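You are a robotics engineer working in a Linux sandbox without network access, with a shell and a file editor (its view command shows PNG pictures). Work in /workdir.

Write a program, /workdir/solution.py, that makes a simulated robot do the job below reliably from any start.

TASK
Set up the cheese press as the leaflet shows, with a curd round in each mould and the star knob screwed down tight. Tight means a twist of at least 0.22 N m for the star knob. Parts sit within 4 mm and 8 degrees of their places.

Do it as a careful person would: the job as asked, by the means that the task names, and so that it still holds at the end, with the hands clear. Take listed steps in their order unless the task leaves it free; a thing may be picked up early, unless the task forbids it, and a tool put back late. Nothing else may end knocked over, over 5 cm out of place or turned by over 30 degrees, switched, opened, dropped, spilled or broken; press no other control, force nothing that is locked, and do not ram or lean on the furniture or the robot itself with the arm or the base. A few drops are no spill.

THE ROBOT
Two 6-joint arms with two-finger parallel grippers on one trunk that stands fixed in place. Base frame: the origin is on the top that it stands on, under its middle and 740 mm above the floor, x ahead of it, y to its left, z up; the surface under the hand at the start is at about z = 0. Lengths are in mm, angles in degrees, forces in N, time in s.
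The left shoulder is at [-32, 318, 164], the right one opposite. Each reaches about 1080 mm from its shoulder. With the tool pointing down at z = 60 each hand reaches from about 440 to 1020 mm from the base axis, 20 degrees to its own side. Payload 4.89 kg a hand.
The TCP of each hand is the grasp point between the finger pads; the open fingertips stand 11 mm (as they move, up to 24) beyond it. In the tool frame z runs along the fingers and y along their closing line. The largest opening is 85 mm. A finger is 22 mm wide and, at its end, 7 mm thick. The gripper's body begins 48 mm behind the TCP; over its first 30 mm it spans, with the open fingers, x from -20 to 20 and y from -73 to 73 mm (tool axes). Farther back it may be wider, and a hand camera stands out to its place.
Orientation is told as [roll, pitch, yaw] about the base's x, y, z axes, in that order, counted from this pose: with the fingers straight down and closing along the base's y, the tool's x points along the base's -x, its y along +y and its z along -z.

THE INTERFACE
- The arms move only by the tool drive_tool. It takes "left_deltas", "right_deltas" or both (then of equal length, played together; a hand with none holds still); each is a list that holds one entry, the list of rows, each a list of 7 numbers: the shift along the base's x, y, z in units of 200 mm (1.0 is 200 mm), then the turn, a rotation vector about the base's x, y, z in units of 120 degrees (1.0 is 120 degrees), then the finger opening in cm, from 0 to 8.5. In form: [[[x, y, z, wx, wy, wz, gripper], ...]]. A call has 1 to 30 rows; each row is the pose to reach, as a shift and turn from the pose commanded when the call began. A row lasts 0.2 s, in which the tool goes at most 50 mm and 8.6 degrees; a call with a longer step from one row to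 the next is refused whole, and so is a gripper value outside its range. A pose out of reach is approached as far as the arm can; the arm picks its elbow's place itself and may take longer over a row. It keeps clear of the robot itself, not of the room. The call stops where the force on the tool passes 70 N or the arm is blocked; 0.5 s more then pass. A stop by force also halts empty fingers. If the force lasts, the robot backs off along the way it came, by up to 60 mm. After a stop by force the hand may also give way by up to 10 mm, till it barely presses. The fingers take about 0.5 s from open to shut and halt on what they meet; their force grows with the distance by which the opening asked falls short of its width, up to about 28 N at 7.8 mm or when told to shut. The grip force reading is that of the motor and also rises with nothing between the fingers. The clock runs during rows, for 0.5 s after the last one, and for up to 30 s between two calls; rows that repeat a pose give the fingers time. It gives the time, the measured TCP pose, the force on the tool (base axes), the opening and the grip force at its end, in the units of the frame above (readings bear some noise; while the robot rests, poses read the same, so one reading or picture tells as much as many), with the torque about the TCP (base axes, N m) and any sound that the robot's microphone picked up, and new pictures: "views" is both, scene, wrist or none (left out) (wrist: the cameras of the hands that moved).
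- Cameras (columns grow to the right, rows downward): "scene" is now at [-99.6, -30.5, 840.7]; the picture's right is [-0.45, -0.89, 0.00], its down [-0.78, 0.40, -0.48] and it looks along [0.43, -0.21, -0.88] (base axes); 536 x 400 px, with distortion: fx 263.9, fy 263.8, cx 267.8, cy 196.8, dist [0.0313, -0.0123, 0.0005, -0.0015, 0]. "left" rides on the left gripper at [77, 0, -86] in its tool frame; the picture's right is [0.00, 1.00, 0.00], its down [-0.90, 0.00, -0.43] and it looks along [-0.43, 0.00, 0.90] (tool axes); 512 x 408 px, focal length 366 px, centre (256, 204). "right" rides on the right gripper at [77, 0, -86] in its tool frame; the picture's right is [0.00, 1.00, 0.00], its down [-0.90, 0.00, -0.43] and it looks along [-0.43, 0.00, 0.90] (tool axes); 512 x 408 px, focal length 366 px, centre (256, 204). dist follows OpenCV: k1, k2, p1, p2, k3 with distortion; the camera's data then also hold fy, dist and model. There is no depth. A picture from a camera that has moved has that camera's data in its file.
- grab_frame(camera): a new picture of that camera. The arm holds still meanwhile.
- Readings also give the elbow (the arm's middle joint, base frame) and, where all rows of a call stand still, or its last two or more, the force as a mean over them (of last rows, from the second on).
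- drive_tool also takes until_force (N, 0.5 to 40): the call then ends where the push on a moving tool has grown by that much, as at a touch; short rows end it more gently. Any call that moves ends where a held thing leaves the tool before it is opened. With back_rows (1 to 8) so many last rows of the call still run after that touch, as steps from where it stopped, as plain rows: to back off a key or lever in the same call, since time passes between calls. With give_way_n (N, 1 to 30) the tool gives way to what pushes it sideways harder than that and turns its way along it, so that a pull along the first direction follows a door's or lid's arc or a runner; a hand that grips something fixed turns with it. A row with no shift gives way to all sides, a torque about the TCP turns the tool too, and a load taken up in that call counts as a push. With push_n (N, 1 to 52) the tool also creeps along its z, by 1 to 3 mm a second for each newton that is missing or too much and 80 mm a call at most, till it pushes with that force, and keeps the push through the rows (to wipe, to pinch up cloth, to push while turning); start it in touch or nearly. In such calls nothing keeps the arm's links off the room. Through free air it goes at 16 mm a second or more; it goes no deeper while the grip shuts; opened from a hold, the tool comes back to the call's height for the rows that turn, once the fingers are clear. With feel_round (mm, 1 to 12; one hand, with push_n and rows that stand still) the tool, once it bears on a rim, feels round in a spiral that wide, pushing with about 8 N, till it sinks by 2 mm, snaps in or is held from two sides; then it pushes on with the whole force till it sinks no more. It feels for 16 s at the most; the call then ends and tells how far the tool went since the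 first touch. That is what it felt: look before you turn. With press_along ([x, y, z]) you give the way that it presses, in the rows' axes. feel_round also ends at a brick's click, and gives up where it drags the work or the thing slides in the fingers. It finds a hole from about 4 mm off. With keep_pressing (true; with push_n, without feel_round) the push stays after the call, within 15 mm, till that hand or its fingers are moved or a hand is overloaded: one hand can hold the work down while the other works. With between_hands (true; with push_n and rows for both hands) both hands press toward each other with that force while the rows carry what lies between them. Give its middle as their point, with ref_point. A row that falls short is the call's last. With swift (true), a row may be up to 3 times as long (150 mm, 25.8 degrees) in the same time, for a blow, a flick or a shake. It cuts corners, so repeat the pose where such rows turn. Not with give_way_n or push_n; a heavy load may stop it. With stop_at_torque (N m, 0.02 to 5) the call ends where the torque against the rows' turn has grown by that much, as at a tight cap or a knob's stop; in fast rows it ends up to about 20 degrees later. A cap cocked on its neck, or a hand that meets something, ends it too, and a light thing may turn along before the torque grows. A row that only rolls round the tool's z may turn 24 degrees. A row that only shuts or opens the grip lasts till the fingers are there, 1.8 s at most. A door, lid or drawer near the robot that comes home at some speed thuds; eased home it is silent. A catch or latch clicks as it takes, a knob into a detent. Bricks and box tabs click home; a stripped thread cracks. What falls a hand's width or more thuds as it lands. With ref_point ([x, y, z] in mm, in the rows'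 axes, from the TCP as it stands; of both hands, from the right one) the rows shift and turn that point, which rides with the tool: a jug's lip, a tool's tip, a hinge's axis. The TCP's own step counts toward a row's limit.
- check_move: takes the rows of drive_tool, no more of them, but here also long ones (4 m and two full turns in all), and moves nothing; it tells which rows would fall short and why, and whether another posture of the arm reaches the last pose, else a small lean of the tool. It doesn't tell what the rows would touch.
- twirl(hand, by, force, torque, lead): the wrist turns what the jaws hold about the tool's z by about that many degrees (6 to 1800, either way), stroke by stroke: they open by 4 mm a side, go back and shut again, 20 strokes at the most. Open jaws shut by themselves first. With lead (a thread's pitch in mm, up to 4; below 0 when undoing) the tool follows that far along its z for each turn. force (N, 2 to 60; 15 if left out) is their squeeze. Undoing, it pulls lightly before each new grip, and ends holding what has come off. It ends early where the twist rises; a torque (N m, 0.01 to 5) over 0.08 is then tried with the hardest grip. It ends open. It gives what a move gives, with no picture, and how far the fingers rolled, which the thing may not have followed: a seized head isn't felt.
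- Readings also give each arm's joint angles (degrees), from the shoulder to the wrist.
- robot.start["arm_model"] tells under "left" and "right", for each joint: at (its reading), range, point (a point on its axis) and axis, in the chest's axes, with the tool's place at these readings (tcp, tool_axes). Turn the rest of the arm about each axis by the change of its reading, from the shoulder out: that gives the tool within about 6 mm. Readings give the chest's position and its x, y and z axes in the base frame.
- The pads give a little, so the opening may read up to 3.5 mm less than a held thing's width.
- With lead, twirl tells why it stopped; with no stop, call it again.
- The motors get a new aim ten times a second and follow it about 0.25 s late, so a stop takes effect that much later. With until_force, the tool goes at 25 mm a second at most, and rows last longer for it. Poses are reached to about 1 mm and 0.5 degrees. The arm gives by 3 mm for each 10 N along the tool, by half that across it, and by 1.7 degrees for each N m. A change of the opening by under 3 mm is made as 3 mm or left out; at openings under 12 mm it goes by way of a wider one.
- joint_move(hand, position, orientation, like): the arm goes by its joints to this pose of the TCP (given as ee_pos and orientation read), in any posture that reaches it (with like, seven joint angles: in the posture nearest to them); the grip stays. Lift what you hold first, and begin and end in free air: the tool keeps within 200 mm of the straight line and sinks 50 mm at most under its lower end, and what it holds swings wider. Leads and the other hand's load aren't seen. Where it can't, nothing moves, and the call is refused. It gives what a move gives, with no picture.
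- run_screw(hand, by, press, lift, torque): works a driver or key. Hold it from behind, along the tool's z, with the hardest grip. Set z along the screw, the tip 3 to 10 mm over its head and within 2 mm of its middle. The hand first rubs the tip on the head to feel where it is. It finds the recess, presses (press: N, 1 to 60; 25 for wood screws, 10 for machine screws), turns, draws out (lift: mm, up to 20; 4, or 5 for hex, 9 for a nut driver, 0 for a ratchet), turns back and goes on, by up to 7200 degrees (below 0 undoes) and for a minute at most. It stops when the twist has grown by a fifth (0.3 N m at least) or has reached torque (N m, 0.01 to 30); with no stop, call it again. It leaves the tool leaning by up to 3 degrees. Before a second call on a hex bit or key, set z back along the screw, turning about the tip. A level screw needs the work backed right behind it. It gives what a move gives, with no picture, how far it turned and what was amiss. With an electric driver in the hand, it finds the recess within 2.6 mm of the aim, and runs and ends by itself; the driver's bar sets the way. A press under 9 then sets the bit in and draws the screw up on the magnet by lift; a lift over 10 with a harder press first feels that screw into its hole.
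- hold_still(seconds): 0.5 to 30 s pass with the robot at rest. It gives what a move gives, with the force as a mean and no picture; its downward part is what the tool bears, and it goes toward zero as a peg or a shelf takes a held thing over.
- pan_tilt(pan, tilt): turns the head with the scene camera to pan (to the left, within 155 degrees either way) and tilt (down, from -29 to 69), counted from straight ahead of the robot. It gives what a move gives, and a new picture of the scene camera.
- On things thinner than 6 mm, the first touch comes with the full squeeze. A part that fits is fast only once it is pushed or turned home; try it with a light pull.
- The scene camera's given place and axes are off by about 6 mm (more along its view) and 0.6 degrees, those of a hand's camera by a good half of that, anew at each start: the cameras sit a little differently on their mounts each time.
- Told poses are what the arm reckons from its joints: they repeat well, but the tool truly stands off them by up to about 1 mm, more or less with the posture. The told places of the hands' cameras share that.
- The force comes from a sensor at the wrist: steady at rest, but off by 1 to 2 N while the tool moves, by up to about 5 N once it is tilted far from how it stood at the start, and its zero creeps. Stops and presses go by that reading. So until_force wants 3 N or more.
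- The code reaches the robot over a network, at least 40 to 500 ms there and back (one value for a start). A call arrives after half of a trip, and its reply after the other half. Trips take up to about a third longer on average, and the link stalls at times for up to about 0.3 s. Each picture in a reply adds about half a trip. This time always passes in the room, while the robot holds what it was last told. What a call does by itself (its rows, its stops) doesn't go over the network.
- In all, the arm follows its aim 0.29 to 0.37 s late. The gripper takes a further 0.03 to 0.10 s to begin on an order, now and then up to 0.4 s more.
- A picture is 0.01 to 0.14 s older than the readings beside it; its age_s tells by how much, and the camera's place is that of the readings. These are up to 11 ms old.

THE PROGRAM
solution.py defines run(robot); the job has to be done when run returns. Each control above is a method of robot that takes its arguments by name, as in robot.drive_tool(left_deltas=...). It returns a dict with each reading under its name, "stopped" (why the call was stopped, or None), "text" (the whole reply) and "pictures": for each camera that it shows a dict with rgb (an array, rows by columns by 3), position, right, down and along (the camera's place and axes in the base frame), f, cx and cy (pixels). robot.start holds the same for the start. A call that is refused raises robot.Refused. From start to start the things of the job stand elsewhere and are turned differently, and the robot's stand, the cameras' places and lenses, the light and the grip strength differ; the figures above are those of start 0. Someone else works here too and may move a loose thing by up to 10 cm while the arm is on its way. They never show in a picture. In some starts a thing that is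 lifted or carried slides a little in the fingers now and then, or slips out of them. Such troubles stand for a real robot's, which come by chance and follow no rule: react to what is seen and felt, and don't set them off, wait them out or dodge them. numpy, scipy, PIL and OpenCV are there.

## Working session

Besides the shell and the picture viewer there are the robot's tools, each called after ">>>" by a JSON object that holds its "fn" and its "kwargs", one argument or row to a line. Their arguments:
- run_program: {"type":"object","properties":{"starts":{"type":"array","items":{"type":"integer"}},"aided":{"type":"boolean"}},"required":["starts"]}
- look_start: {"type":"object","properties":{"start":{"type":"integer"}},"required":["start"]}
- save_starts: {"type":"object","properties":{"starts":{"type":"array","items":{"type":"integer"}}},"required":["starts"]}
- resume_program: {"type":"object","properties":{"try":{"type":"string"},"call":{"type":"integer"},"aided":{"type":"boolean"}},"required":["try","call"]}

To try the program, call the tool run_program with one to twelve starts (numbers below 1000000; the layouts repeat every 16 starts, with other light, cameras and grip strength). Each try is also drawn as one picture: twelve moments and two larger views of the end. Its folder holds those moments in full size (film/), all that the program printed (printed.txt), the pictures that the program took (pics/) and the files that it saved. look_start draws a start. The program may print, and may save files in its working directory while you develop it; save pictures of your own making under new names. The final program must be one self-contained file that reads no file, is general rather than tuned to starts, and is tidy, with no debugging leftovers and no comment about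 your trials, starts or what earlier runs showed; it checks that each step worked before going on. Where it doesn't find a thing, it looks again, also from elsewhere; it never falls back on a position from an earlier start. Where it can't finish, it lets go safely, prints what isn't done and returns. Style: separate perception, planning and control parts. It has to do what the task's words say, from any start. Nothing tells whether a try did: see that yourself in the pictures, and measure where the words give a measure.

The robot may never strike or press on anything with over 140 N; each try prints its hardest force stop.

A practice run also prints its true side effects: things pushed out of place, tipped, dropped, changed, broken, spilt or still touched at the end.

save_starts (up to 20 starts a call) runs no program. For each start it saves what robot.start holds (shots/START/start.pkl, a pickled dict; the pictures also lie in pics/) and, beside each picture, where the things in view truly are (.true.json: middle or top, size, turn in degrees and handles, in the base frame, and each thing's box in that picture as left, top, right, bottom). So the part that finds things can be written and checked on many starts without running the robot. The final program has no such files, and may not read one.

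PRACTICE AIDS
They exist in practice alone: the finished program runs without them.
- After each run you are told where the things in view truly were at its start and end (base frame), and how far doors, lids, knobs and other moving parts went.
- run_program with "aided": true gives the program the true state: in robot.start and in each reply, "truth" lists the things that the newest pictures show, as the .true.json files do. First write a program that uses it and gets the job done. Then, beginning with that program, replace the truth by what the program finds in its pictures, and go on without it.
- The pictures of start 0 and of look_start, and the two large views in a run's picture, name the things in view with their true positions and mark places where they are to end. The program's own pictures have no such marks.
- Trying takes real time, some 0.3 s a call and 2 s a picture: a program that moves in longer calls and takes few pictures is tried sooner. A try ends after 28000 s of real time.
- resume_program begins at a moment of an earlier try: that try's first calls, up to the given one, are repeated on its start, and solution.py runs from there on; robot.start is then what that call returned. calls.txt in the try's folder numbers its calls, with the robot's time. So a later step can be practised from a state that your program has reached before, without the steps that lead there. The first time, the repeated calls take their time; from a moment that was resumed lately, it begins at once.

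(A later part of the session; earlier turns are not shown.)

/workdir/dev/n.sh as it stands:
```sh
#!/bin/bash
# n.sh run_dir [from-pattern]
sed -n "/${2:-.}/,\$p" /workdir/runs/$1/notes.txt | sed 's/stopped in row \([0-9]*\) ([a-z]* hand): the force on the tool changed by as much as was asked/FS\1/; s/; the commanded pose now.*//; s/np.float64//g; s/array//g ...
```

>>> {"fn": "run_program", "kwargs": {
  "starts": [48,49,50,51,52,53,54,55]
}}

```text
start 48: the program ran to its end; ended at 908 s after 385 calls; force stops 0; side effects: none; picture: runs/043_start48/film.png
truly, at the start (base frame, mm): drip pan middle [60.0, -118.0, 12.0], turned 53.0 degrees; cheese mould middle [268.0, -57.0, 28.0], turned -157.0 degrees; curd round middle [384.0, -526.0, 29.0], turned -169.0 degrees; wooden follower middle [420.0, -155.0, 26.0], turned 22.0 degrees; cheese mould middle [303.0, 35.0, 28.0], turned 138.0 degrees; curd round middle [690.0, -471.0, 23.0], turned 179.0 degrees; wooden follower middle [598.0, -561.0, 26.0], turned 71.0 degrees; press bar middle [358.0, -102.0, 8.0], turned 38.0 degrees; press spring middle [363.0, -217.0, 15.0], turned -99.0 degrees; thrust washer middle [436.0, -573.0, 11.0], turned -108.0 degrees; star knob middle [465.0, -336.0, 11.0], turned -60.0 degrees; leaflet middle [705.0, -54.0, 133.0], turned -44.0 degrees; press base middle [272.0, -294.0, 91.0], turned -45.0 degrees; cheese slate middle [399.0, -516.0, 3.0], turned -40.0 degrees; drying board middle [561.0, -376.0, 14.0], turned -35.0 degrees
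truly, at the end (base frame, mm): drip pan middle [271.0, -295.0, 37.0], turned 135.0 degrees; cheese mould middle [308.0, -331.0, 57.0], turned -142.0 degrees; wooden follower middle [235.0, -257.0, 105.0], turned 7.0 degrees; cheese mould middle [234.0, -257.0, 57.0], turned -43.0 degrees; wooden follower middle [308.0, -331.0, 104.0], turned 86.0 degrees; press bar middle [271.0, -295.0, 120.0], turned -46.0 degrees; press spring middle [270.0, -294.0, 143.0], turned -131.0 degrees; star knob middle [271.0, -294.0, 178.0], turned 166.0 degrees; press base middle [271.0, -294.0, 91.0], turned -45.0 degrees; cheese slate middle [399.0, -516.0, 3.0], turned -40.0 degrees; drying board middle [561.0, -375.0, 14.0], turned -35.0 degrees
Setback: the right arm was stopped: stopped in row 5 (right hand): the held thing left the tool; the commanded pose is now the measured one.
Setback: the curd has slipped out of the fingers.
Setback: there is no room to set the curd down.
Setback: there is no room to set the curd down.
Setback: there is no room to set the curd down.
Setback: the right arm was stopped: stopped in row 1 (right hand): the held thing left the tool; the commanded pose is now the measured one.
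The press is set up and its knob is tight.

start 49: the program ran to its end; ended at 815 s after 318 calls; force stops 0; side effects: none; picture: runs/043_start49/film.png
truly, at the start (base frame, mm): drip pan middle [32.0, -204.0, 12.0], turned -123.0 degrees; cheese mould middle [386.0, -204.0, 28.0], turned 121.0 degrees; curd round middle [394.0, -618.0, 26.0], turned 140.0 degrees; wooden follower middle [357.0, -455.0, 26.0], turned -46.0 degrees; cheese mould middle [230.0, -20.0, 28.0], turned 175.0 degrees; curd round middle [296.0, -609.0, 26.0], turned -36.0 degrees; wooden follower middle [695.0, -275.0, 26.0], turned 32.0 degrees; press bar middle [358.0, -68.0, 8.0], turned -142.0 degrees; press spring middle [429.0, -102.0, 15.0], turned -50.0 degrees; thrust washer middle [522.0, -216.0, 5.0], turned 44.0 degrees; star knob middle [541.0, -562.0, 11.0], turned -142.0 degrees; leaflet middle [558.0, 143.0, 133.0], turned -33.0 degrees
truly, at the end (base frame, mm): drip pan middle [271.0, -295.0, 37.0], turned -45.0 degrees; cheese mould middle [234.0, -258.0, 57.0], turned 61.0 degrees; curd round middle [235.0, -256.0, 55.0], turned -169.0 degrees; wooden follower middle [308.0, -332.0, 105.0], turned -16.0 degrees; cheese mould middle [307.0, -332.0, 57.0], turned 159.0 degrees; wooden follower middle [234.0, -259.0, 104.0], turned 32.0 degrees; press bar middle [270.0, -295.0, 120.0], turned 135.0 degrees; press spring middle [271.0, -294.0, 143.0], turned -81.0 degrees; thrust washer middle [271.0, -293.0, 163.0], turned 58.0 degrees; star knob middle [271.0, -294.0, 178.0], turned 107.0 degrees; press base middle [271.0, -294.0, 91.0], turned -45.0 degrees; cheese slate middle [313.0, -550.0, 3.0], turned -39.0 degrees; drying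 board middle [547.0, -400.0, 14.0], turned -45.0 degrees
A viewpoint was left out: there is no free way for the left arm.
The press is set up and its knob is tight.

start 50: the program ran to its end; ended at 855 s after 317 calls; force stops 0; side effects: none; picture: runs/043_start50/film.png
truly, at the start (base frame, mm): drip pan middle [-3.0, -179.0, 12.0], turned 52.0 degrees; cheese mould middle [348.0, -186.0, 28.0], turned 25.0 degrees; curd round middle [558.0, -535.0, 23.0], turned 84.0 degrees; wooden follower middle [478.0, -243.0, 26.0], turned -67.0 degrees; cheese mould middle [384.0, -47.0, 28.0], turned 151.0 degrees; wooden follower middle [658.0, -325.0, 26.0], turned -148.0 degrees; press bar middle [178.0, -69.0, 8.0], turned -167.0 degrees; press spring middle [433.0, -396.0, 15.0], turned -169.0 degrees; thrust washer middle [440.0, -540.0, 11.0], turned -142.0 degrees; star knob middle [381.0, -449.0, 17.0], turned 2.0 degrees; cheese slate middle [411.0, -490.0, 3.0], turned -45.0 degrees; leaflet middle [592.0, 103.0, 133.0], turned -32.0 degrees; drying board middle [547.0, -400.0, 14.0], turned -45.0 degrees; press base middle [272.0, -294.0, 91.0], turned -45.0 degrees
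truly, at the end (base frame, mm): drip pan middle [270.0, -294.0, 37.0], turned 135.0 degrees; cheese mould middle [234.0, -258.0, 57.0], turned 146.0 degrees; wooden follower middle [306.0, -330.0, 105.0], turned -22.0 degrees; cheese mould middle [307.0, -330.0, 57.0], turned 121.0 degrees; wooden follower middle [233.0, -257.0, 104.0], turned -134.0 degrees; press bar middle [271.0, -293.0, 120.0], turned 135.0 degrees; press spring middle [272.0, -294.0, 143.0], turned -113.0 degrees; star knob middle [271.0, -294.0, 178.0], turned -49.0 degrees; press base middle [271.0, -294.0, 91.0], turned -45.0 degrees; cheese slate middle [411.0, -490.0, 3.0], turned -45.0 degrees; drying board middle [547.0, -400.0, 14.0], turned -45.0 degrees
The press is set up and its knob is tight.

start 51: the program ran to its end; ended at 1026 s after 363 calls; force stops 0; side effects: none; picture: runs/043_start51/film.png
truly, at the start (base frame, mm): drip pan middle [71.0, -96.0, 12.0], turned 53.0 degrees; cheese mould middle [347.0, -108.0, 28.0], turned -162.0 degrees; curd round middle [316.0, -572.0, 23.0], turned -156.0 degrees; wooden follower middle [534.0, -185.0, 26.0], turned -33.0 degrees; cheese mould middle [251.0, -17.0, 28.0], turned 33.0 degrees; curd round middle [603.0, -240.0, 23.0], turned 176.0 degrees; wooden follower middle [392.0, -523.0, 26.0], turned 79.0 degrees; press bar middle [169.0, -342.0, 8.0], turned -58.0 degrees; press spring middle [400.0, -428.0, 9.0], turned 137.0 degrees; thrust washer middle [518.0, -328.0, 13.0], turned -144.0 degrees; star knob middle [644.0, -449.0, 11.0], turned 92.0 degrees; leaflet middle [567.0, 105.0, 133.0], turned -27.0 degrees; drying board middle [510.0, -289.0, 14.0], turned -48.0 degrees; press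 base middle [271.0, -224.0, 91.0], turned -45.0 degrees
truly, at the end (base frame, mm): drip pan middle [271.0, -224.0, 37.0], turned -45.0 degrees; cheese mould middle [308.0, -261.0, 57.0], turned -45.0 degrees; wooden follower middle [308.0, -261.0, 104.0], turned -48.0 degrees; cheese mould middle [234.0, -187.0, 57.0], turned -116.0 degrees; curd round middle [309.0, -260.0, 55.0], turned 176.0 degrees; wooden follower middle [234.0, -186.0, 104.0], turned 154.0 degrees; press bar middle [271.0, -223.0, 120.0], turned -45.0 degrees; press spring middle [270.0, -222.0, 143.0], turned -8.0 degrees; thrust washer middle [272.0, -224.0, 163.0], turned -93.0 degrees; star knob middle [271.0, -224.0, 178.0], turned -5.0 degrees; press base middle [271.0, -224.0, 91.0], turned -45.0 degrees; cheese slate middle [444.0, -392.0, 3.0], turned -42.0 degrees; drying board middle [510.0, -289.0, 14.0], turned -48.0 degrees
Setback: the hand was stopped on its way to the mould.
Setback: the mould has slipped out of the fingers.
Setback: the left arm fell short.
A rest was left out: there is no free way for the right arm.
A rest was left out: there is no free way for the right arm.
A rest was left out: there is no free way for the right arm.
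Setback: the left arm fell short.
A rest was left out: there is no free way for the right arm.
A rest was left out: there is no free way for the right arm.
A rest was left out: there is no free way for the right arm.
Setback: no hand can take the washer as it was seen.
The press is set up and its knob is tight.

start 52: the program ran to its end; ended at 870 s after 342 calls; force stops 0; side effects: none; picture: runs/043_start52/film.png
truly, at the start (base frame, mm): drip pan middle [2.0, -222.0, 12.0], turned -95.0 degrees; cheese mould middle [197.0, -98.0, 28.0], turned -13.0 degrees; curd round middle [415.0, -482.0, 23.0], turned 100.0 degrees; wooden follower middle [510.0, -588.0, 26.0], turned 52.0 degrees; cheese mould middle [225.0, 15.0, 28.0], turned 166.0 degrees; curd round middle [273.0, -589.0, 29.0], turned 14.0 degrees; wooden follower middle [606.0, -307.0, 26.0], turned 175.0 degrees; press bar middle [378.0, -244.0, 8.0], turned -39.0 degrees; press spring middle [424.0, -160.0, 15.0], turned -94.0 degrees; thrust washer middle [458.0, -400.0, 5.0], turned 71.0 degrees; star knob middle [513.0, -333.0, 19.0], turned 140.0 degrees; leaflet middle [609.0, 33.0, 133.0], turned -60.0 degrees; cheese slate middle [277.0, -535.0, 3.0], turned -54.0 degrees; press base middle [271.0, -294.0, 91.0], turned -45.0 degrees; drying board middle [568.0, -399.0, 14.0], turned -45.0 degrees
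truly, at the end (base frame, mm): drip pan middle [270.0, -294.0, 37.0], turned -45.0 degrees; cheese mould middle [233.0, -258.0, 57.0], turned 34.0 degrees; curd round middle [308.0, -330.0, 55.0], turned 176.0 degrees; wooden follower middle [234.0, -258.0, 104.0], turned 97.0 degrees; cheese mould middle [307.0, -331.0, 57.0], turned 60.0 degrees; curd round middle [232.0, -258.0, 55.0], turned 108.0 degrees; wooden follower middle [307.0, -331.0, 104.0], turned -171.0 degrees; press bar middle [271.0, -294.0, 120.0], turned -45.0 degrees; press spring middle [272.0, -294.0, 143.0], turned -36.0 degrees; thrust washer middle [271.0, -294.0, 163.0], turned 131.0 degrees; star knob middle [271.0, -294.0, 178.0], turned 19.0 degrees; press base middle [271.0, -294.0, 91.0], turned -45.0 degrees; cheese slate middle [277.0, -535.0, 3.0], turned -54.0 degrees
Setback: the right arm was stopped: stopped in row 6 (right hand): the held thing left the tool; the commanded pose is now the measured one.
Setback: the curd has slipped out of the fingers.
The press is set up and its knob is tight.

start 53: the program ran to its end; ended at 823 s after 321 calls; force stops 0; side effects: none; picture: runs/043_start53/film.png
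truly, at the start (base frame, mm): drip pan middle [115.0, 160.0, 12.0], turned -124.0 degrees; cheese mould middle [-94.0, -59.0, 28.0], turned 120.0 degrees; curd round middle [441.0, -474.0, 23.0], turned 104.0 degrees; wooden follower middle [610.0, -339.0, 26.0], turned -63.0 degrees; cheese mould middle [286.0, 9.0, 28.0], turned 53.0 degrees; curd round middle [226.0, -344.0, 23.0], turned -48.0 degrees; wooden follower middle [594.0, -190.0, 26.0], turned 176.0 degrees; press bar middle [38.0, -184.0, 8.0], turned -47.0 degrees; press spring middle [316.0, -94.0, 15.0], turned 80.0 degrees; thrust washer middle [407.0, -132.0, 13.0], turned 156.0 degrees; star knob middle [383.0, -284.0, 11.0], turned -162.0 degrees; cheese slate middle [340.0, -349.0, 3.0], turned -45.0 degrees; drying board middle [449.0, -207.0, 14.0], turned -42.0 degrees; leaflet middle [567.0, 206.0, 133.0], turned -56.0 degrees; press base middle [201.0, -153.0, 91.0], turned -45.0 degrees
truly, at the end (base frame, mm): drip pan middle [199.0, -152.0, 37.0], turned 135.0 degrees; cheese mould middle [236.0, -189.0, 57.0], turned -134.0 degrees; wooden follower middle [163.0, -115.0, 105.0], turned -3.0 degrees; cheese mould middle [162.0, -114.0, 57.0], turned 84.0 degrees; wooden follower middle [236.0, -190.0, 104.0], turned 146.0 degrees; press bar middle [200.0, -153.0, 120.0], turned -46.0 degrees; press spring middle [200.0, -152.0, 143.0], turned 49.0 degrees; star knob middle [200.0, -152.0, 178.0], turned 118.0 degrees; press base middle [200.0, -152.0, 91.0], turned -45.0 degrees; cheese slate middle [340.0, -349.0, 3.0], turned -45.0 degrees; drying board middle [449.0, -207.0, 14.0], turned -42.0 degrees
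The press is set up and its knob is tight.

start 54: the program ran to its end; ended at 864 s after 340 calls; force stops 0; side effects: none; picture: runs/043_start54/film.png
truly, at the start (base frame, mm): drip pan middle [13.0, -299.0, 12.0], turned 38.0 degrees; cheese mould middle [322.0, -46.0, 28.0], turned -60.0 degrees; curd round middle [440.0, -448.0, 26.0], turned 11.0 degrees; cheese mould middle [85.0, -79.0, 28.0], turned 178.0 degrees; curd round middle [451.0, -642.0, 23.0], turned 105.0 degrees; wooden follower middle [603.0, -582.0, 26.0], turned -12.0 degrees; press bar middle [378.0, -166.0, 8.0], turned -179.0 degrees; press spring middle [682.0, -437.0, 15.0], turned 81.0 degrees; thrust washer middle [576.0, -320.0, 5.0], turned -162.0 degrees; star knob middle [436.0, -291.0, 11.0], turned 27.0 degrees; leaflet middle [643.0, -59.0, 133.0], turned -59.0 degrees; press base middle [271.0, -294.0, 91.0], turned -45.0 degrees; drying board middle [547.0, -400.0, 14.0], turned -45.0 degrees
truly, at the end (base frame, mm): drip pan middle [274.0, -293.0, 37.0], turned 133.0 degrees; cheese mould middle [310.0, -331.0, 57.0], turned -47.0 degrees; wooden follower middle [238.0, -255.0, 104.0], turned 144.0 degrees; cheese mould middle [239.0, -254.0, 57.0], turned 86.0 degrees; wooden follower middle [309.0, -332.0, 104.0], turned 30.0 degrees; press bar middle [273.0, -293.0, 120.0], turned 133.0 degrees; star knob middle [273.0, -292.0, 178.0], turned -87.0 degrees; press base middle [273.0, -292.0, 91.0], turned -47.0 degrees; cheese slate middle [442.0, -512.0, 3.0], turned -20.0 degrees; drying board middle [547.0, -400.0, 14.0], turned -45.0 degrees
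A viewpoint was left out: there is no free way for the left arm.
Setback: the left arm was stopped: stopped in row 8 (left hand): the held thing left the tool; the commanded pose is now the measured one.
Setback: the pan has slipped out of the fingers.
The press is set up and its knob is tight.

start 55: the program ran to its end; ended at 982 s after 327 calls; force stops 0; side effects: none; picture: runs/043_start55/film.png
truly, at the start (base frame, mm): drip pan middle [0.0, -229.0, 12.0], turned -89.0 degrees; cheese mould middle [228.0, 116.0, 28.0], turned -71.0 degrees; wooden follower middle [480.0, -168.0, 26.0], turned 91.0 degrees; cheese mould middle [180.0, -7.0, 28.0], turned -169.0 degrees; curd round middle [603.0, -480.0, 23.0], turned 175.0 degrees; wooden follower middle [493.0, -384.0, 26.0], turned -46.0 degrees; press bar middle [317.0, -124.0, 8.0], turned -45.0 degrees; press spring middle [667.0, -261.0, 15.0], turned -22.0 degrees; thrust washer middle [415.0, -94.0, 5.0], turned -81.0 degrees; star knob middle [340.0, -594.0, 11.0], turned 49.0 degrees; cheese slate middle [411.0, -420.0, 3.0], turned -45.0 degrees; leaflet middle [614.0, 39.0, 133.0], turned -47.0 degrees; drying board middle [547.0, -330.0, 14.0], turned -45.0 degrees; press base middle [272.0, -223.0, 91.0], turned -45.0 degrees
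truly, at the end (base frame, mm): drip pan middle [270.0, -224.0, 37.0], turned -46.0 degrees; cheese mould middle [306.0, -261.0, 57.0], turned 4.0 degrees; wooden follower middle [306.0, -261.0, 104.0], turned 90.0 degrees; cheese mould middle [233.0, -187.0, 57.0], turned 55.0 degrees; wooden follower middle [232.0, -187.0, 104.0], turned -17.0 degrees; press bar middle [271.0, -223.0, 120.0], turned -45.0 degrees; press spring middle [272.0, -223.0, 143.0], turned -68.0 degrees; thrust washer middle [272.0, -224.0, 163.0], turned -99.0 degrees; star knob middle [271.0, -224.0, 178.0], turned 5.0 degrees; press base middle [271.0, -224.0, 91.0], turned -46.0 degrees; cheese slate middle [411.0, -420.0, 3.0], turned -45.0 degrees; drying board middle [547.0, -330.0, 14.0], turned -45.0 degrees
The press is set up and its knob is tight.
```

```bash
cd /workdir/dev; ./n.sh 043_start48 "STEP curd" 190 | awk '/STEP follower/{exit} {print}' | tail -n +12 | head -70
```

```text
153@344 play {} z 147.2 F [-0.5, 0.9, 0.1] T [-0.12, -0.06, 0.0] w 42.9 0.0 stopped in row 5 (right hand): the held thing left the tool; the commanded pose is now the measured one 
153@344 PRINT Setback: the right arm was stopped: stopped in row 5 (right hand): the held thing left the tool; the commanded pose is now the measured one.
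155@345 held [0.12, 0.02, 0.13, 0.05] 80 0.13 [0.7 -0. 0. ] [-0. -0. 0.] 42.9
156@348 grip {} z 147.4 F [-0.5, 0.8, 0.1] T [-0.11, -0.06, 0.0] w 57.0 0.0 
156@348 PRINT Setback: the curd has slipped out of the fingers.
160@354 locate curd [[0.45, 0.45], [0.62, 0.42], [0.93, 0.78]]
160@354 find 150.0 right 2 []
160@354 plan curd right 0 -1 9 60
162@360 locate curd [[0.78, 0.78]]
162@360 hover curd 2.0 [384.7 -525. 5.4] 0.3
165@365 down 0.8 [-0.1 0.1 0.7]
166@366 grip {} z 63.7 F [-0.3, 0.7, 0.0] T [-0.11, -0.06, 0.02] w 51.8 0.0 
167@368 grip {} z 63.7 F [-0.5, 0.8, 0.1] T [-0.12, -0.08, 0.01] w 48.6 0.1 
168@370 grip {} z 63.8 F [-0.4, 0.6, 0.7] T [-0.11, -0.06, 0.02] w 46.1 0.9 
169@371 grip {} z 64.0 F [-0.4, 1.1, 0.8] T [-0.15, -0.07, 0.02] w 44.2 1.4 
170@372 grip {} z 64.0 F [-0.3, 0.9, 1.3] T [-0.13, -0.05, 0.02] w 44.2 1.7 
172@374 held [0.63, 0.62, 0.64, 0.61] 30 0.66 [-0.6 -0.3 1.2] [-0.1 0.9 -0. ] 44.2
174@377 held [0.65, 0.58, 0.64, 0.58] 6 0.65 [0.2 0.3 -0. ] [0. 0. -0.] 44.2
174@377 guides [0.88] [([0.8, -0.5, -0. ])]
177@383 held [0.63, 0.61, 0.63, 0.61] 30 0.63 [0.1 0. -0. ] [0. 0.1 -0. ] 44.2
179@387 lowered 43.5 0.2
180@389 lowered 30.5 0.0
181@391 lowered 20.5 -0.3
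182@392 grip {} z 111.4 F [-0.4, 0.5, -0.1] T [-0.07, -0.06, 0.03] w 57.6 0.0 
184@395 placed 1 0.67 [1.5 -0.4 -0.6] [-0.1 -0.2 -0. ] [0.93]
184@395 STEP curd
184@395 plan curd right push [-46. 1.4 0. ] 30 12
188@408 locate curd [[0.74, 0.74]]
188@408 hover curd 0.7 [770.3 -469.9 23.8] 90.0
192@418 plan curd right -45.0 None 30 8
194@421 locate curd [[0.76, 0.76], [0.46, 0.29], [0.89, 0.76]]
194@421 hover curd 1.3 [734.1 -468.6 23.9] 90.0
197@427 down 0.69 [-0.3 -0.2 -0.3]
198@428 grip {} z 32.1 F [0.8, 0.8, 0.7] T [-0.05, 0.12, -0.03] w 51.8 0.1 
199@430 grip {} z 32.1 F [1.1, 0.7, 0.7] T [-0.05, 0.14, -0.03] w 49.3 0.0 
200@431 grip {} z 32.1 F [1.0, 0.4, 0.8] T [-0.03, 0.16, -0.01] w 46.4 0.4 
201@432 grip {} z 32.2 F [1.0, 0.7, 1.0] T [-0.06, 0.13, -0.04] w 44.2 1.3 
202@433 grip {} z 32.2 F [1.1, 0.5, 1.4] T [-0.03, 0.16, -0.01] w 44.2 1.8 
204@435 held [0.47, 0.37, 0.46, 0.34] 30 0.66 [0.4 -0.1 -1.2] [-0. 6. 0.] 43.5
204@435 PRINT Setback: there is no room to set the curd down.
205@435 held [0.66, 0.63, 0.66, 0.63] 6 0.66 [-0.3 0.2 0. ] [-0. 0.1 0. ] 43.5
205@435 PRINT Setback: there is no room to set the curd down.
206@435 held [0.64, 0.62, 0.64, 0.62] 30 0.66 [0.5 -0.1 -0.2] [-0. 2.1 0. ] 43.5
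206@435 PRINT Setback: there is no room to set the curd down.
207@435 held [0.68, 0.62, 0.69, 0.62] 6 0.69 [-0.3 0. 0. ] [0. 0.1 0. ] 43.5
208@438 play {} z 121.9 F [0.9, 0.5, -0.8] T [-0.02, 0.09, -0.02] w 43.5 0.9 stopped in row 1 (right hand): the held thing left the tool; the commanded pose is now the measured one 
208@438 PRINT Setback: the right arm was stopped: stopped in row 1 (right hand): the held thing left the tool; the commanded pose is now the measured one.
209@438 held [0.51, 0.58, 0.51, 0.58] 30 0.61 [0.5 0. 0. ] [-0. 2.9 0. ] 43.5
213@451 held [0.65, 0.57, 0.65, 0.58] 6 0.65 [0.2 -0.1 -0.8] [0. 0.1 -0. ] 43.5
217@460 grip {} z 32.2 F [-0.7, 0.5, 1.4] T [-0.1, -0.18, 0.03] w 57.0 0.1 
218@461 plan curd right 0 1 30 70
220@464 locate curd [[0.84, 0.84]]
220@464 hover curd 3.4 [171.3 -9.9 -0.1] 0.0
223@470 down 0.76 [-0.4 -0.3 -0.2]
224@471 grip {} z 57.5 F [-0.4, 0.5, -0.2] T [-0.07, -0.05, 0.01] w 51.5 0.0 
225@472 grip {} z 57.4 F [-0.2, 0.8, -0.1] T [-0.12, -0.02, 0.01] w 48.6 0.0 
226@474 grip {} z 57.6 F [-0.6, 0.5, 0.6] T [-0.09, -0.08, 0.0] w 46.1 0.9 
227@475 grip {} z 57.8 F [-0.6, 0.7, 0.7] T [-0.09, -0.07, 0.0] w 44.2 1.6 
228@476 grip {} z 57.8 F [-0.3, 0.7, 1.1] T [-0.09, -0.02, 0.01] w 44.2 2.0 
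230@478 held [0.6, 0.55, 0.6, 0.55] 30 0.6 [-0.5 -0.1 0.1] [-0. 0. -0.] 43.5
232@482 held [0.57, 0.56, 0.59, 0.57] 30 0.61 [-0.3 -0.1 1.1] [0. 1. 0.] 43.5
232@482 guides [0.86] [([1.5, -0.4, 0.2])]
235@488 held [0.73, 0.63, 0.73, 0.63] 6 0.73 [0.1 -0. -0. ] [0. 0. -0.] 43.5
237@492 lowered 43.5 -0.0
238@494 lowered 30.5 -0.3
239@496 lowered 20.5 0.5
240@497 grip {} z 111.3 F [-0.5, 0.5, -0.2] T [-0.06, -0.08, 0.04] w 57.6 0.1 
242@499 placed 1 0.69 [1.4 -0.1 -0.5] [0. -0.3 -0. ] [0.94]
```

```bash
cd /workdir/dev; ./n.sh 043_start51 "STEP mould" 210 | awk '/STEP curd/{exit} {print}' | grep -v "held \[\|lowered" | head -40; ./n.sh 043_start51 "STEP bar" 230 | grep -v "held \[\|lowered\|twirl" | head -70
```

```text
97@255 STEP mould
97@255 plan mould left 0 -1 30 67
99@259 locate mould [[0.9, 0.9]]
99@259 hover mould 0.2 [346.5 -106.9 -0.1] 0.0
102@265 down 0.73 [0.3 0.1 0.1]
103@268 grip {} z 51.5 F [-0.2, 0.8, 0.8] T [-0.11, -0.03, 0.01] w 57.7 25.0 
107@275 guides [0.86] [([-0.9, 0.9, -0.4])]
115@292 grip {} z 83.5 F [0.0, 0.6, 1.2] T [-0.09, 0.0, 0.01] w 67.0 0.1 
117@295 placed 1 0.91 [0. -0.2 -0.1] [0. -0.1 0. ] [0.93]
117@295 STEP mould
117@295 plan mould left 0 1 30 66
119@298 locate mould [[0.91, 0.91]]
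119@298 hover mould 0.3 [250.3 -15.2 0.2] 0.1
121@304 PRINT Setback: the hand was stopped on its way to the mould.
122@306 plan mould left 0 1 30 70
124@309 locate mould [[0.1, 0.1], [1.24, 0.93]]
124@309 hover mould 64.5 [186. -20.1 -0.2] 0.0
124@309 plan mould left 0 1 30 70
126@311 locate mould [[0.91, 0.91]]
126@311 hover mould 0.6 [186.5 -20.5 -0.3] 0.0
129@317 down 0.72 [0.1 0.3 0.4]
130@320 grip {} z 51.3 F [-0.2, 0.8, 1.1] T [-0.11, 0.02, 0.0] w 58.1 25.4 
133@325 grip {} z 145.8 F [0.1, 0.5, 0.1] T [-0.07, 0.01, -0.02] w 67.3 0.2 
133@325 PRINT Setback: the mould has slipped out of the fingers.
137@330 locate mould [[0.96, 0.96]]
137@330 find 150.0 left 2 []
137@330 plan mould left 0 1 30 68
139@334 locate mould [[0.9, 0.9]]
139@334 hover mould 0.3 [208.3 -27.8 0.1] 0.0
142@340 down 0.71 [0.1 0.1 0.1]
143@342 grip {} z 52.1 F [-0.4, 1.2, 1.2] T [-0.17, -0.06, -0.01] w 57.7 25.2 
147@350 guides [0.81] [([0.8, -0.8, 0. ])]
155@367 grip {} z 81.3 F [0.2, 1.1, 1.1] T [-0.16, 0.03, 0.01] w 67.0 0.0 
157@370 placed 1 0.91 [-0.5 -0.1 0.3] [0.2 0. -0. ] [0.9]
246@538 STEP bar
246@538 plan bar left 0 0 30 24
246@538 rest right [-160. -22. 62. 40. 90. -120.] -81
250@553 locate bar [[0.9, 0.9]]
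250@553 hover bar 1.0 [168.8 -340.6 0.9] 0.0
252@558 text: ["left hand out of reach, approached as far as the arm can: row 18 (row 18: the arm would meet the robot's body; short by 4.0 mm and 0.0 degrees)"]
252@558 PRINT Setback: the left arm fell short.
253@560 plan bar left 0 0 30 25
253@560 rest right [144. -22. 62. 40. 90. -120.] 49
253@560 PRINT A rest was left out: there is no free way for the right arm.
253@560 rest right [144. -5. 40. 35. 90. -120.] 49
253@560 PRINT A rest was left out: there is no free way for the right arm.
253@560 rest right [144. -24. 90. 66. 90. -120.] 49
253@560 PRINT A rest was left out: there is no free way for the right arm.
256@598 locate bar [[0.9, 0.9]]
256@598 hover bar 0.4 [168.5 -340.4 0.9] 0.0
258@603 text: ["left hand out of reach, approached as far as the arm can: row 18 (row 18: the arm would meet the robot's body; short by 5.0 mm and 0.0 degrees)"]
258@603 PRINT Setback: the left arm fell short.
259@605 plan bar left -15 0 28 31
259@605 rest right [144. -22. 62. 40. 90. -120.] 47
259@605 PRINT A rest was left out: there is no free way for the right arm.
259@605 rest right [144. -5. 40. 35. 90. -120.] 47
259@605 PRINT A rest was left out: there is no free way for the right arm.
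259@605 rest right [144. -24. 90. 66. 90. -120.] 47
259@605 PRINT A rest was left out: there is no free way for the right arm.
262@642 locate bar [[0.9, 0.9]]
262@642 hover bar 0.3 [168.7 -340.5 0.9] 0.0
265@648 down 0.86 [0.1 -0.2 0. ]
266@650 grip {} z 32.0 F [-0.5, 0.8, 1.5] T [-0.09, -0.02, -0.01] w 34.0 25.5 
270@654 guides [0.77, 0.76, 0.77] [([0.4, 0.3, 0.3]), ([1.5, -0.1, 0.3]), ([-0. , 2.4, 0.8])]
278@668 grip {} z 144.1 F [-0.7, 0.4, 1.1] T [-0.02, -0.04, -0.01] w 44.4 0.1 
280@670 placed 1 0.85 [-0.2 -0.1 0.7] [-0.2 -0.3 0.1] [0.95]
280@670 STEP spring
280@670 plan spring right push [32.5 -32.5 0. ] 3 3
280@670 rest left [0. -5. 40. 35. 90. 17.8] 40
283@686 locate spring [[0.49, 0.49], [0.56, 0.51]]
283@686 hover spring 6.5 [390.2 -437.4 9.7] 90.0
283@686 plan spring right -45.0 0 9 8
285@692 locate spring [[0.64, 0.64], [0.74, 0.62], [0.77, 0.66], [0.68, 0.57], [0.41, 0.32]]
285@692 hover spring 5.8 [391.3 -437.7 9.7] 90.0
288@700 down 0.49 [-1.1 -1.2 0. ]
289@702 grip {} z 26.0 F [0.3, 1.1, 0.3] T [-0.13, 0.02, -0.05] w 20.0 20.5 
294@714 guides [0.71] [([0.6, -1.5, 0.4])]
301@732 feel_round {'feel_round': 4.0, 'push_n': 8.0, 'press_along': [0, 0, -1]} z 159.9 F [0.4, 1.9, -1.2] T [-0.06, 0.1, 0.18] w 19.6 20.1 
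301@732 text: ['the right tool went since the first touch: [-3.9, 4.3, -49.6]']
303@734 grip {} z 158.3 F [-0.1, 0.9, -1.6] T [0.05, 0.08, 0.08] w 28.9 0.0 
305@736 placed 1 0.7 [-1.2 1.5 -0.6] [-0.2 0.2 -0. ] [0.33]
305@736 STEP washer
305@736 rest right [0. -5. 40. 35. 90. -120.] 44
313@764 locate washer [[0.83, 0.83]]
313@764 PRINT Setback: no hand can take the washer as it was seen.
313@764 plan washer left 0 0 11 64
315@767 locate washer [[0.89, 0.89]]
315@767 hover washer 0.4 [516.9 -326.2 8.8] 0.7
318@773 down 0.89 [0. 0.2 -0. ]
319@774 grip {} z 34.7 F [-0.5, 0.8, 1.8] T [-0.15, -0.06, 0.0] w 27.8 21.0 
323@779 guides [0.85] [([-1. , 1.5, 0.4])]
331@792 grip {} z 185.4 F [-0.3, 0.8, 1.1] T [-0.11, -0.04, 0.01] w 36.3 0.0 
333@793 placed 1 0.87 [0.4 -0.4 0.8] [-0.2 -0. -0. ] [0.79]
333@793 STEP knob
333@793 plan knob right 0 0 30 66
333@793 rest left [0. -5. 40. 35. 90. -104.9] -83
336@803 locate knob [[0.83, 0.83]]
336@803 hover knob 2.5 [643. -449.4 -0.1] 0.0
339@809 down 0.74 [0.2 0.3 0.3]
340@811 grip {} z 26.1 F [-0.4, 0.5, -0.8] T [-0.02, -0.05, -0.01] w 45.1 24.0 
344@817 guides [0.84] [([0.8, -1.8, -0.4])]
360@1022 grip {} z 196.2 F [0.8, 1.1, -0.8] T [-0.13, 0.14, -0.01] w 67.7 0.1 
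362@1023 placed 1 0.82 [0.5 0.5 -0.4] [0.1 0.6 39.9] [0.88]
362@1023 PRINT The press is set up and its knob is tight.
```

```bash
cd /workdir/dev; cat src/00_head.py; sed -n 110,176p src/05_shapes.py; cat src/10_view.py
```

```text
"""Sets up the cheese press as its leaflet shows."""
from contextlib import contextmanager, suppress
from functools import cached_property
from types import SimpleNamespace

import cv2
import numpy as np
from numpy.linalg import inv as inverse
from scipy import ndimage
from scipy.optimize import linprog
from scipy.sparse.csgraph import dijkstra
from scipy.spatial import cKDTree
from scipy.spatial.transform import Rotation

HANDS = ("left", "right")
OTHER = {"left": "right", "right": "left"}
UP = np.array([0.0, 0.0, 1.0])
WIDE_OPEN = 85.0


class Trouble(Exception):
    """A step did not go as planned."""


class FellShort(Trouble):
    """An arm did not get to where it was sent."""


# =============================================================================
# GEOMETRY: poses are 4 x 4 matrices in the base frame, in mm
# =============================================================================

def dot(a, b):
    return np.einsum("...i,...i->...", a, b)


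def unit(v):
    return v / np.sqrt(dot(v, v))[..., None]


def wrapped(degrees, period=360.0):
    return (degrees + period / 2) % period - period / 2


def shift(x=0.0, y=0.0, z=0.0):
    pose = np.eye(4)
    pose[:3, 3] = x, y, z
    return pose


def turn(x=0.0, y=0.0, z=0.0):
    """A turn by a rotation vector given in degrees."""
    pose = np.eye(4)
    pose[:3, :3] = cv2.Rodrigues(np.radians([x, y, z], dtype=float))[0]
    return pose


def turn_between(start, end):
    """The rotation vector, in degrees and base axes, that takes one pose's axes to another's."""
    return Rotation.from_matrix(end[..., :3, :3] @ np.swapaxes(start[..., :3, :3], -1, -2)).as_rotvec(degrees=True)


def moved(pose, points):
    if pose.ndim == 2:
        return (np.reshape(points, (-1, 3)) @ pose[:3, :3].T + pose[:3, 3]).reshape(np.shape(points))
    return np.einsum("...ij,...j->...i", pose[..., :3, :3], points) + pose[..., :3, 3]


def standing(x, y, z=0.0, yaw=0.0):
    return shift(x, y, z) @ turn(z=yaw)


def yaw_of(pose):
    return np.degrees(np.arctan2(pose[1, 0], pose[0, 0]))


def tilt_of(pose):
    return np.degrees(np.arccos(np.clip(pose[2, 2], -1, 1)))


def pointing_down(yaw=0.0, tilt=0.0):
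    """Tool axes with the camera facing along yaw; a tilt about the closing line raises the camera."""
    return turn(z=yaw) @ turn(y=tilt) @ np.diag([-1.0, 1.0, -1.0, 1.0])


def steps_between(start, end, length=45.0, angle=8.0):
    """Evenly spaced poses along the straight way from one pose (left out) to another."""
    travel, swing = end[:3, 3] - start[:3, 3], turn_between(start, end)
    count = int(max(1, np.ceil(np.linalg.norm(travel) / length), np.ceil(np.linalg.norm(swing) / angle)))
    shares = np.arange(1, count + 1)[:, None] / count
    poses = np.tile(np.eye(4), (count, 1, 1))
    poses[:, :3, :3] = Rotation.from_rotvec(shares * swing, degrees=True).as_matrix() @ start[:3, :3]
    poses[:, :3, 3] = start[:3, 3] + shares * travel
    return poses

def top_face(slab, spacing, inset=0.0):
    """A grid of points on a slab's top, so far inside its outline."""
    steps = [np.arange(-(half // spacing), half // spacing + 1) * spacing for half in slab[2:4] + slab[4]]
    points = at_height(lattice(*steps) + slab[:2], slab[6])
    return points[plan_distance(points, slab) <= -inset]


def skin(slabs, spacing=6.0):
    """Points all over the sides and tops of slabs."""
    points = []
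    for slab in np.array(slabs):
        levels = np.linspace(slab[5], slab[6], int(np.ceil((slab[6] - slab[5]) / (2 * spacing))) + 1)
        points += [at_height(outline(slab, spacing)[0], z) for z in levels] + [top_face(slab, 1.7 * spacing)]
    return np.vstack(points)


SKINS = {kind: skin(slabs, 12.0 if kind == "leaflet" else 6.0) for kind, slabs in SHAPES.items()}
MAST_FOOT = np.array([disc(46, 0, 48), block(32, 30, 48, 90), block(90, 27, 88, 106, x=-15), disc(30, 88, 114, -78)])
MAST_SKIN = skin(MAST_FOOT)
MAST_CAPSULES = (np.array([[0.0, 0.0, 100.0], [-130.0, 0.0, 830.0]]),
                 np.array([[-160.0, 0.0, 780.0], [-130.0, 0.0, 900.0]]), np.array([19.0, 110.0]))


class Thing:
    """Something on the table. Its pose is that of the middle of its underside."""

    def __init__(self, kind, pose):
        self.kind, self.pose = kind, pose

    @property
    def middle(self):
        return moved(self.pose, UP * SKINS[self.kind][:, 2].max() / 2)

    def points(self):
        return moved(self.pose, SKINS[self.kind])

    def capsule(self):
        """The ends and the radius of a capsule that holds it."""
        points = SKINS[self.kind]
        low, high = points.min(axis=0), points.max(axis=0)
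        half = np.array([high[0] - high[1] / 2, 0, 0]) * (high[0] > 2 * high[1])
        centre = (low + high) / 2
        radius = np.linalg.norm(points - centre - np.clip(points - centre, -half, half), axis=1).max()
        return moved(self.pose, centre - half), moved(self.pose, centre + half), radius


LYING_TILT = {"spring": 90.0, "curd": 90.0, "mould": 90.0, "follower": 117.5}
REVERSIBLE = ("spring", "curd")


def is_lying(thing):
    return tilt_of(thing.pose) > 45


def is_tipped(thing):
    return thing.kind in LYING_TILT and tilt_of(thing.pose) > 20


def end_for_end(kind):
    return shift(z=SHAPES[kind][:, 6].max()) @ turn(x=180)


def grounded(kind, axes):
    """The pose in which a thing with some axes touches the table, with its middle over the origin."""
    thing = Thing(kind, shift(*-axes[:3, 3]) @ axes)
    return shift(*-thing.middle[:2], -thing.points()[:, 2].min()) @ thing.pose
# =============================================================================
# PERCEPTION: pictures
# =============================================================================

def span(origin, ray, low, high):
    """The stretch of a ray, as shares of its length, that lies between two bounds."""
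    ray = np.where(np.abs(ray) < 1e-9, 1e-9, ray)
    one, other = (low - origin) / ray, (high - origin) / ray
    return np.minimum(one, other), np.maximum(one, other)


def round_span(x, y, along_x, along_y, radius):
    """The stretch of a ray that lies within a circle; it is empty where the ray misses it."""
    square = along_x ** 2 + along_y ** 2 + 1e-9
    middle = -(x * along_x + y * along_y) / square
    half = middle ** 2 - (x ** 2 + y ** 2 - radius ** 2) / square
    half = np.sign(half) * np.sqrt(np.abs(half))
    return middle - half, middle + half


def hidden(eye, points, pose, slabs, grown=0.0):
    """Which points the slabs at a pose hide from an eye."""
    eye, points = moved(inverse(pose), eye), moved(inverse(pose), points)
    ray_x, ray_y, ray_z = np.moveaxis(points - eye, -1, 0)[..., None]
    x, y, half_x, half_y, radius, bottom, top, bore = slabs.T
    x, y = eye[0] - x, eye[1] - y
    flat = span(x, ray_x, -half_x - grown, half_x + grown), span(y, ray_y, -half_y - grown, half_y + grown)
    circle, upright = round_span(x, y, ray_x, ray_y, radius + grown), span(eye[2], ray_z, bottom - grown, top + grown)
    enter = np.maximum(np.where(radius > 0, circle[0], np.maximum(flat[0][0], flat[1][0])), upright[0]).clip(0)
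    leave = np.minimum(np.where(radius > 0, circle[1], np.minimum(flat[0][1], flat[1][1])), upright[1]).clip(None, 1)
    hollow = round_span(x, y, ray_x, ray_y, np.maximum(bore - grown, 0))
    return ((enter < leave) & ~((bore > 0) & (hollow[0] < enter) & (leave < hollow[1]))).any(axis=-1)


def behind_capsules(eye, points, capsules):
    ones, others, radii = capsules
    return (segment_gaps(eye, points[..., None, :], ones, others) < radii + 8).any(axis=-1)


def log_colour(rgb):
    """Two hue coordinates and the brightness, all as logarithms, so that light and colour cast only shift them."""
    red, green, blue = np.moveaxis(np.log(rgb + 6.0), -1, 0)
    return np.stack([red - green, blue - green, green], axis=-1).astype(np.float32)


def table_colour(colours):
    """The commonest green among log colours."""
    red, blue, brightness = np.moveaxis(colours, -1, 0)
    colours = colours[(red + blue < -0.22) & (np.abs(red - blue) < 0.45) & (brightness > 3.4)]
    if len(colours) < 500:
        return None
    usual = np.median(colours, axis=0)
    for _ in range(3):
        usual = np.median(colours[np.linalg.norm(colours[:, :2] - usual[:2], axis=1) < 0.1], axis=0)
    return usual


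class Camera:
    """A camera at one place, with what of the robot stands in its view."""

    def __init__(self, pose, lens, tool=None, opening=WIDE_OPEN, capsules=()):
        self.told, self.lens, self.tool, self.opening = pose, lens, tool, opening
        self.capsules = [MAST_CAPSULES[0][:1], MAST_CAPSULES[1][:1], MAST_CAPSULES[2][:1]]
        for more in capsules:
            self.capsules = [np.concatenate(pair) for pair in zip(self.capsules, more)]
        self.mount = np.eye(4)

    @property
    def pose(self):
        return self.told @ self.mount

    def pixels(self, points):
        """Where points fall in the picture, as column and row."""
        to_camera = inverse(self.pose)
        local = to_camera[:3, :3] @ points.reshape(-1, 3).T + to_camera[:3, 3:]
        flat = local[:2] / np.maximum(local[2], 1e-3)
        if self.lens.bulge[0]:
            square = np.minimum(flat[0] ** 2 + flat[1] ** 2, 2.5)
            flat *= 1 + self.lens.bulge[0] * square + self.lens.bulge[1] * square ** 2
        return (self.lens.focal * flat + self.lens.centre[:, None] - 0.5).T.reshape(*points.shape[:-1], 2)

    def shows(self, points, border=6):
        """Which points are within the picture and not behind the robot."""
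        pixels = self.pixels(points)
        seen = ((pixels > border) & (pixels < self.lens.size - 1 - border)).all(axis=-1)
        eye, points = self.pose[:3, 3], points[seen]
        covered = behind_capsules(eye, points, self.capsules) | hidden(eye, points, np.eye(4), MAST_FOOT, 2.0)
        if self.tool is not None:
            covered |= hidden(eye, points, self.tool, hand_slabs(self.opening)[FINGER_SLABS], 1.5)
        seen[seen] = ~covered
        return seen


def camera_of(picture):
    """The told pose and the lens of the camera that took a picture."""
    pose = shift(*picture["position"])
    pose[:3, :3] = Rotation.from_matrix(np.transpose([picture[axis] for axis in ("right", "down", "along")])).as_matrix()
    lens = SimpleNamespace(focal=picture["f"], centre=np.array([picture["cx"], picture["cy"]]),
                           bulge=picture.get("dist", (0.0, 0.0)), size=np.array(picture["rgb"].shape[1::-1]))
    return pose, lens


def sample(image, pixels):
    """An image's values at pixel places of any shape."""
    count = pixels.size // 2
    rows = np.zeros((count // 1024 + 1, 1024, 2), np.float32)
    rows.reshape(-1, 2)[:count] = pixels.reshape(-1, 2).clip(-2, 4000)
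    values = cv2.remap(image, rows, None, cv2.INTER_LINEAR, borderMode=cv2.BORDER_REPLICATE)
    return values.reshape(-1, *image.shape[2:])[:count].reshape(pixels.shape[:-1] + image.shape[2:])


class View(Camera):
    """A picture, also as log colours counted from the table's, with its camera."""

    def __init__(self, rgb, colours, pose, lens, **surroundings):
        super().__init__(pose, lens, **surroundings)
        self.rgb, self.colours = rgb, colours

    @cached_property
    def ground(self):
        """A coarse grid over the picture, cast onto the table, and where the robot leaves it in sight."""
        columns, rows = (np.arange(2.0, size, 4) for size in self.lens.size)
        flat = (np.dstack(np.meshgrid(columns, rows)) - self.lens.centre) / self.lens.focal
        eye, rays = self.pose[:3, 3], at_height(flat, 1.0) @ self.pose[:3, :3].T
        points = eye - rays * eye[2] / np.minimum(rays[..., 2:], -0.1)
        return points, self.shows(points, 3)

    def bare(self, points):
        """Which points have the table's colour."""
        colours = sample(self.colours, self.pixels(points))
        return (np.linalg.norm(colours[..., :2], axis=-1) < 0.13) & (np.abs(colours[..., 2]) < 0.9)


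class Optics:
    """What is known of one camera: its lens, its place on the hand and how the table looks to it."""

    def __init__(self, picture, tool):
        pose, self.lens = camera_of(picture)
        self.camera_in_tool, self.mount, self.tables = inverse(tool) @ pose, np.eye(4), []

    def view(self, picture, **surroundings):
        rgb = cv2.GaussianBlur(picture["rgb"].astype(np.float32), (0, 0), 0.7)
        colours = log_colour(rgb)
        self.tables += [table for table in [table_colour(colours[::3, ::3])] if table is not None]
        view = View(rgb, colours - np.median(self.tables or [np.float32(0)], axis=0), *camera_of(picture), **surroundings)
        view.mount = self.mount
        return view


def find_table(views):
    """The table's edges as rows (outward x, outward y, distance from the origin)."""
    steps = np.arange(-1500.0, 1501.0, 10.0)
    cells = lattice(steps, steps)
    shown = [view.shows(at_height(cells, 0.0), 2) for view in views]
    bare = np.any([seen & view.bare(at_height(cells, 0.0)) for view, seen in zip(views, shown)], axis=0)
    foreign = cells[np.any(shown, axis=0) & ~bare]
    bare = ndimage.binary_opening(bare.reshape(len(steps), -1), np.ones((4, 4)))
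    labels, _ = ndimage.label(ndimage.binary_dilation(bare, iterations=6))
    sizes = np.bincount(labels[bare], minlength=1)
    table = cells[(bare & (sizes[labels] > 0.15 * sizes.max())).ravel()]
    if len(table) < 2000:
        raise Trouble("the table was not found")

    def edges_at(degrees):
        angles = np.radians(degrees + 90.0 * np.arange(4))
        outward = np.stack([np.cos(angles), np.sin(angles)], axis=1)
        return np.column_stack([outward, (table @ outward.T).max(axis=0)])

    return min(map(edges_at, range(90)), key=lambda edges: (foreign @ edges[:, :2].T < edges[:, 2]).all(axis=1).sum())
```

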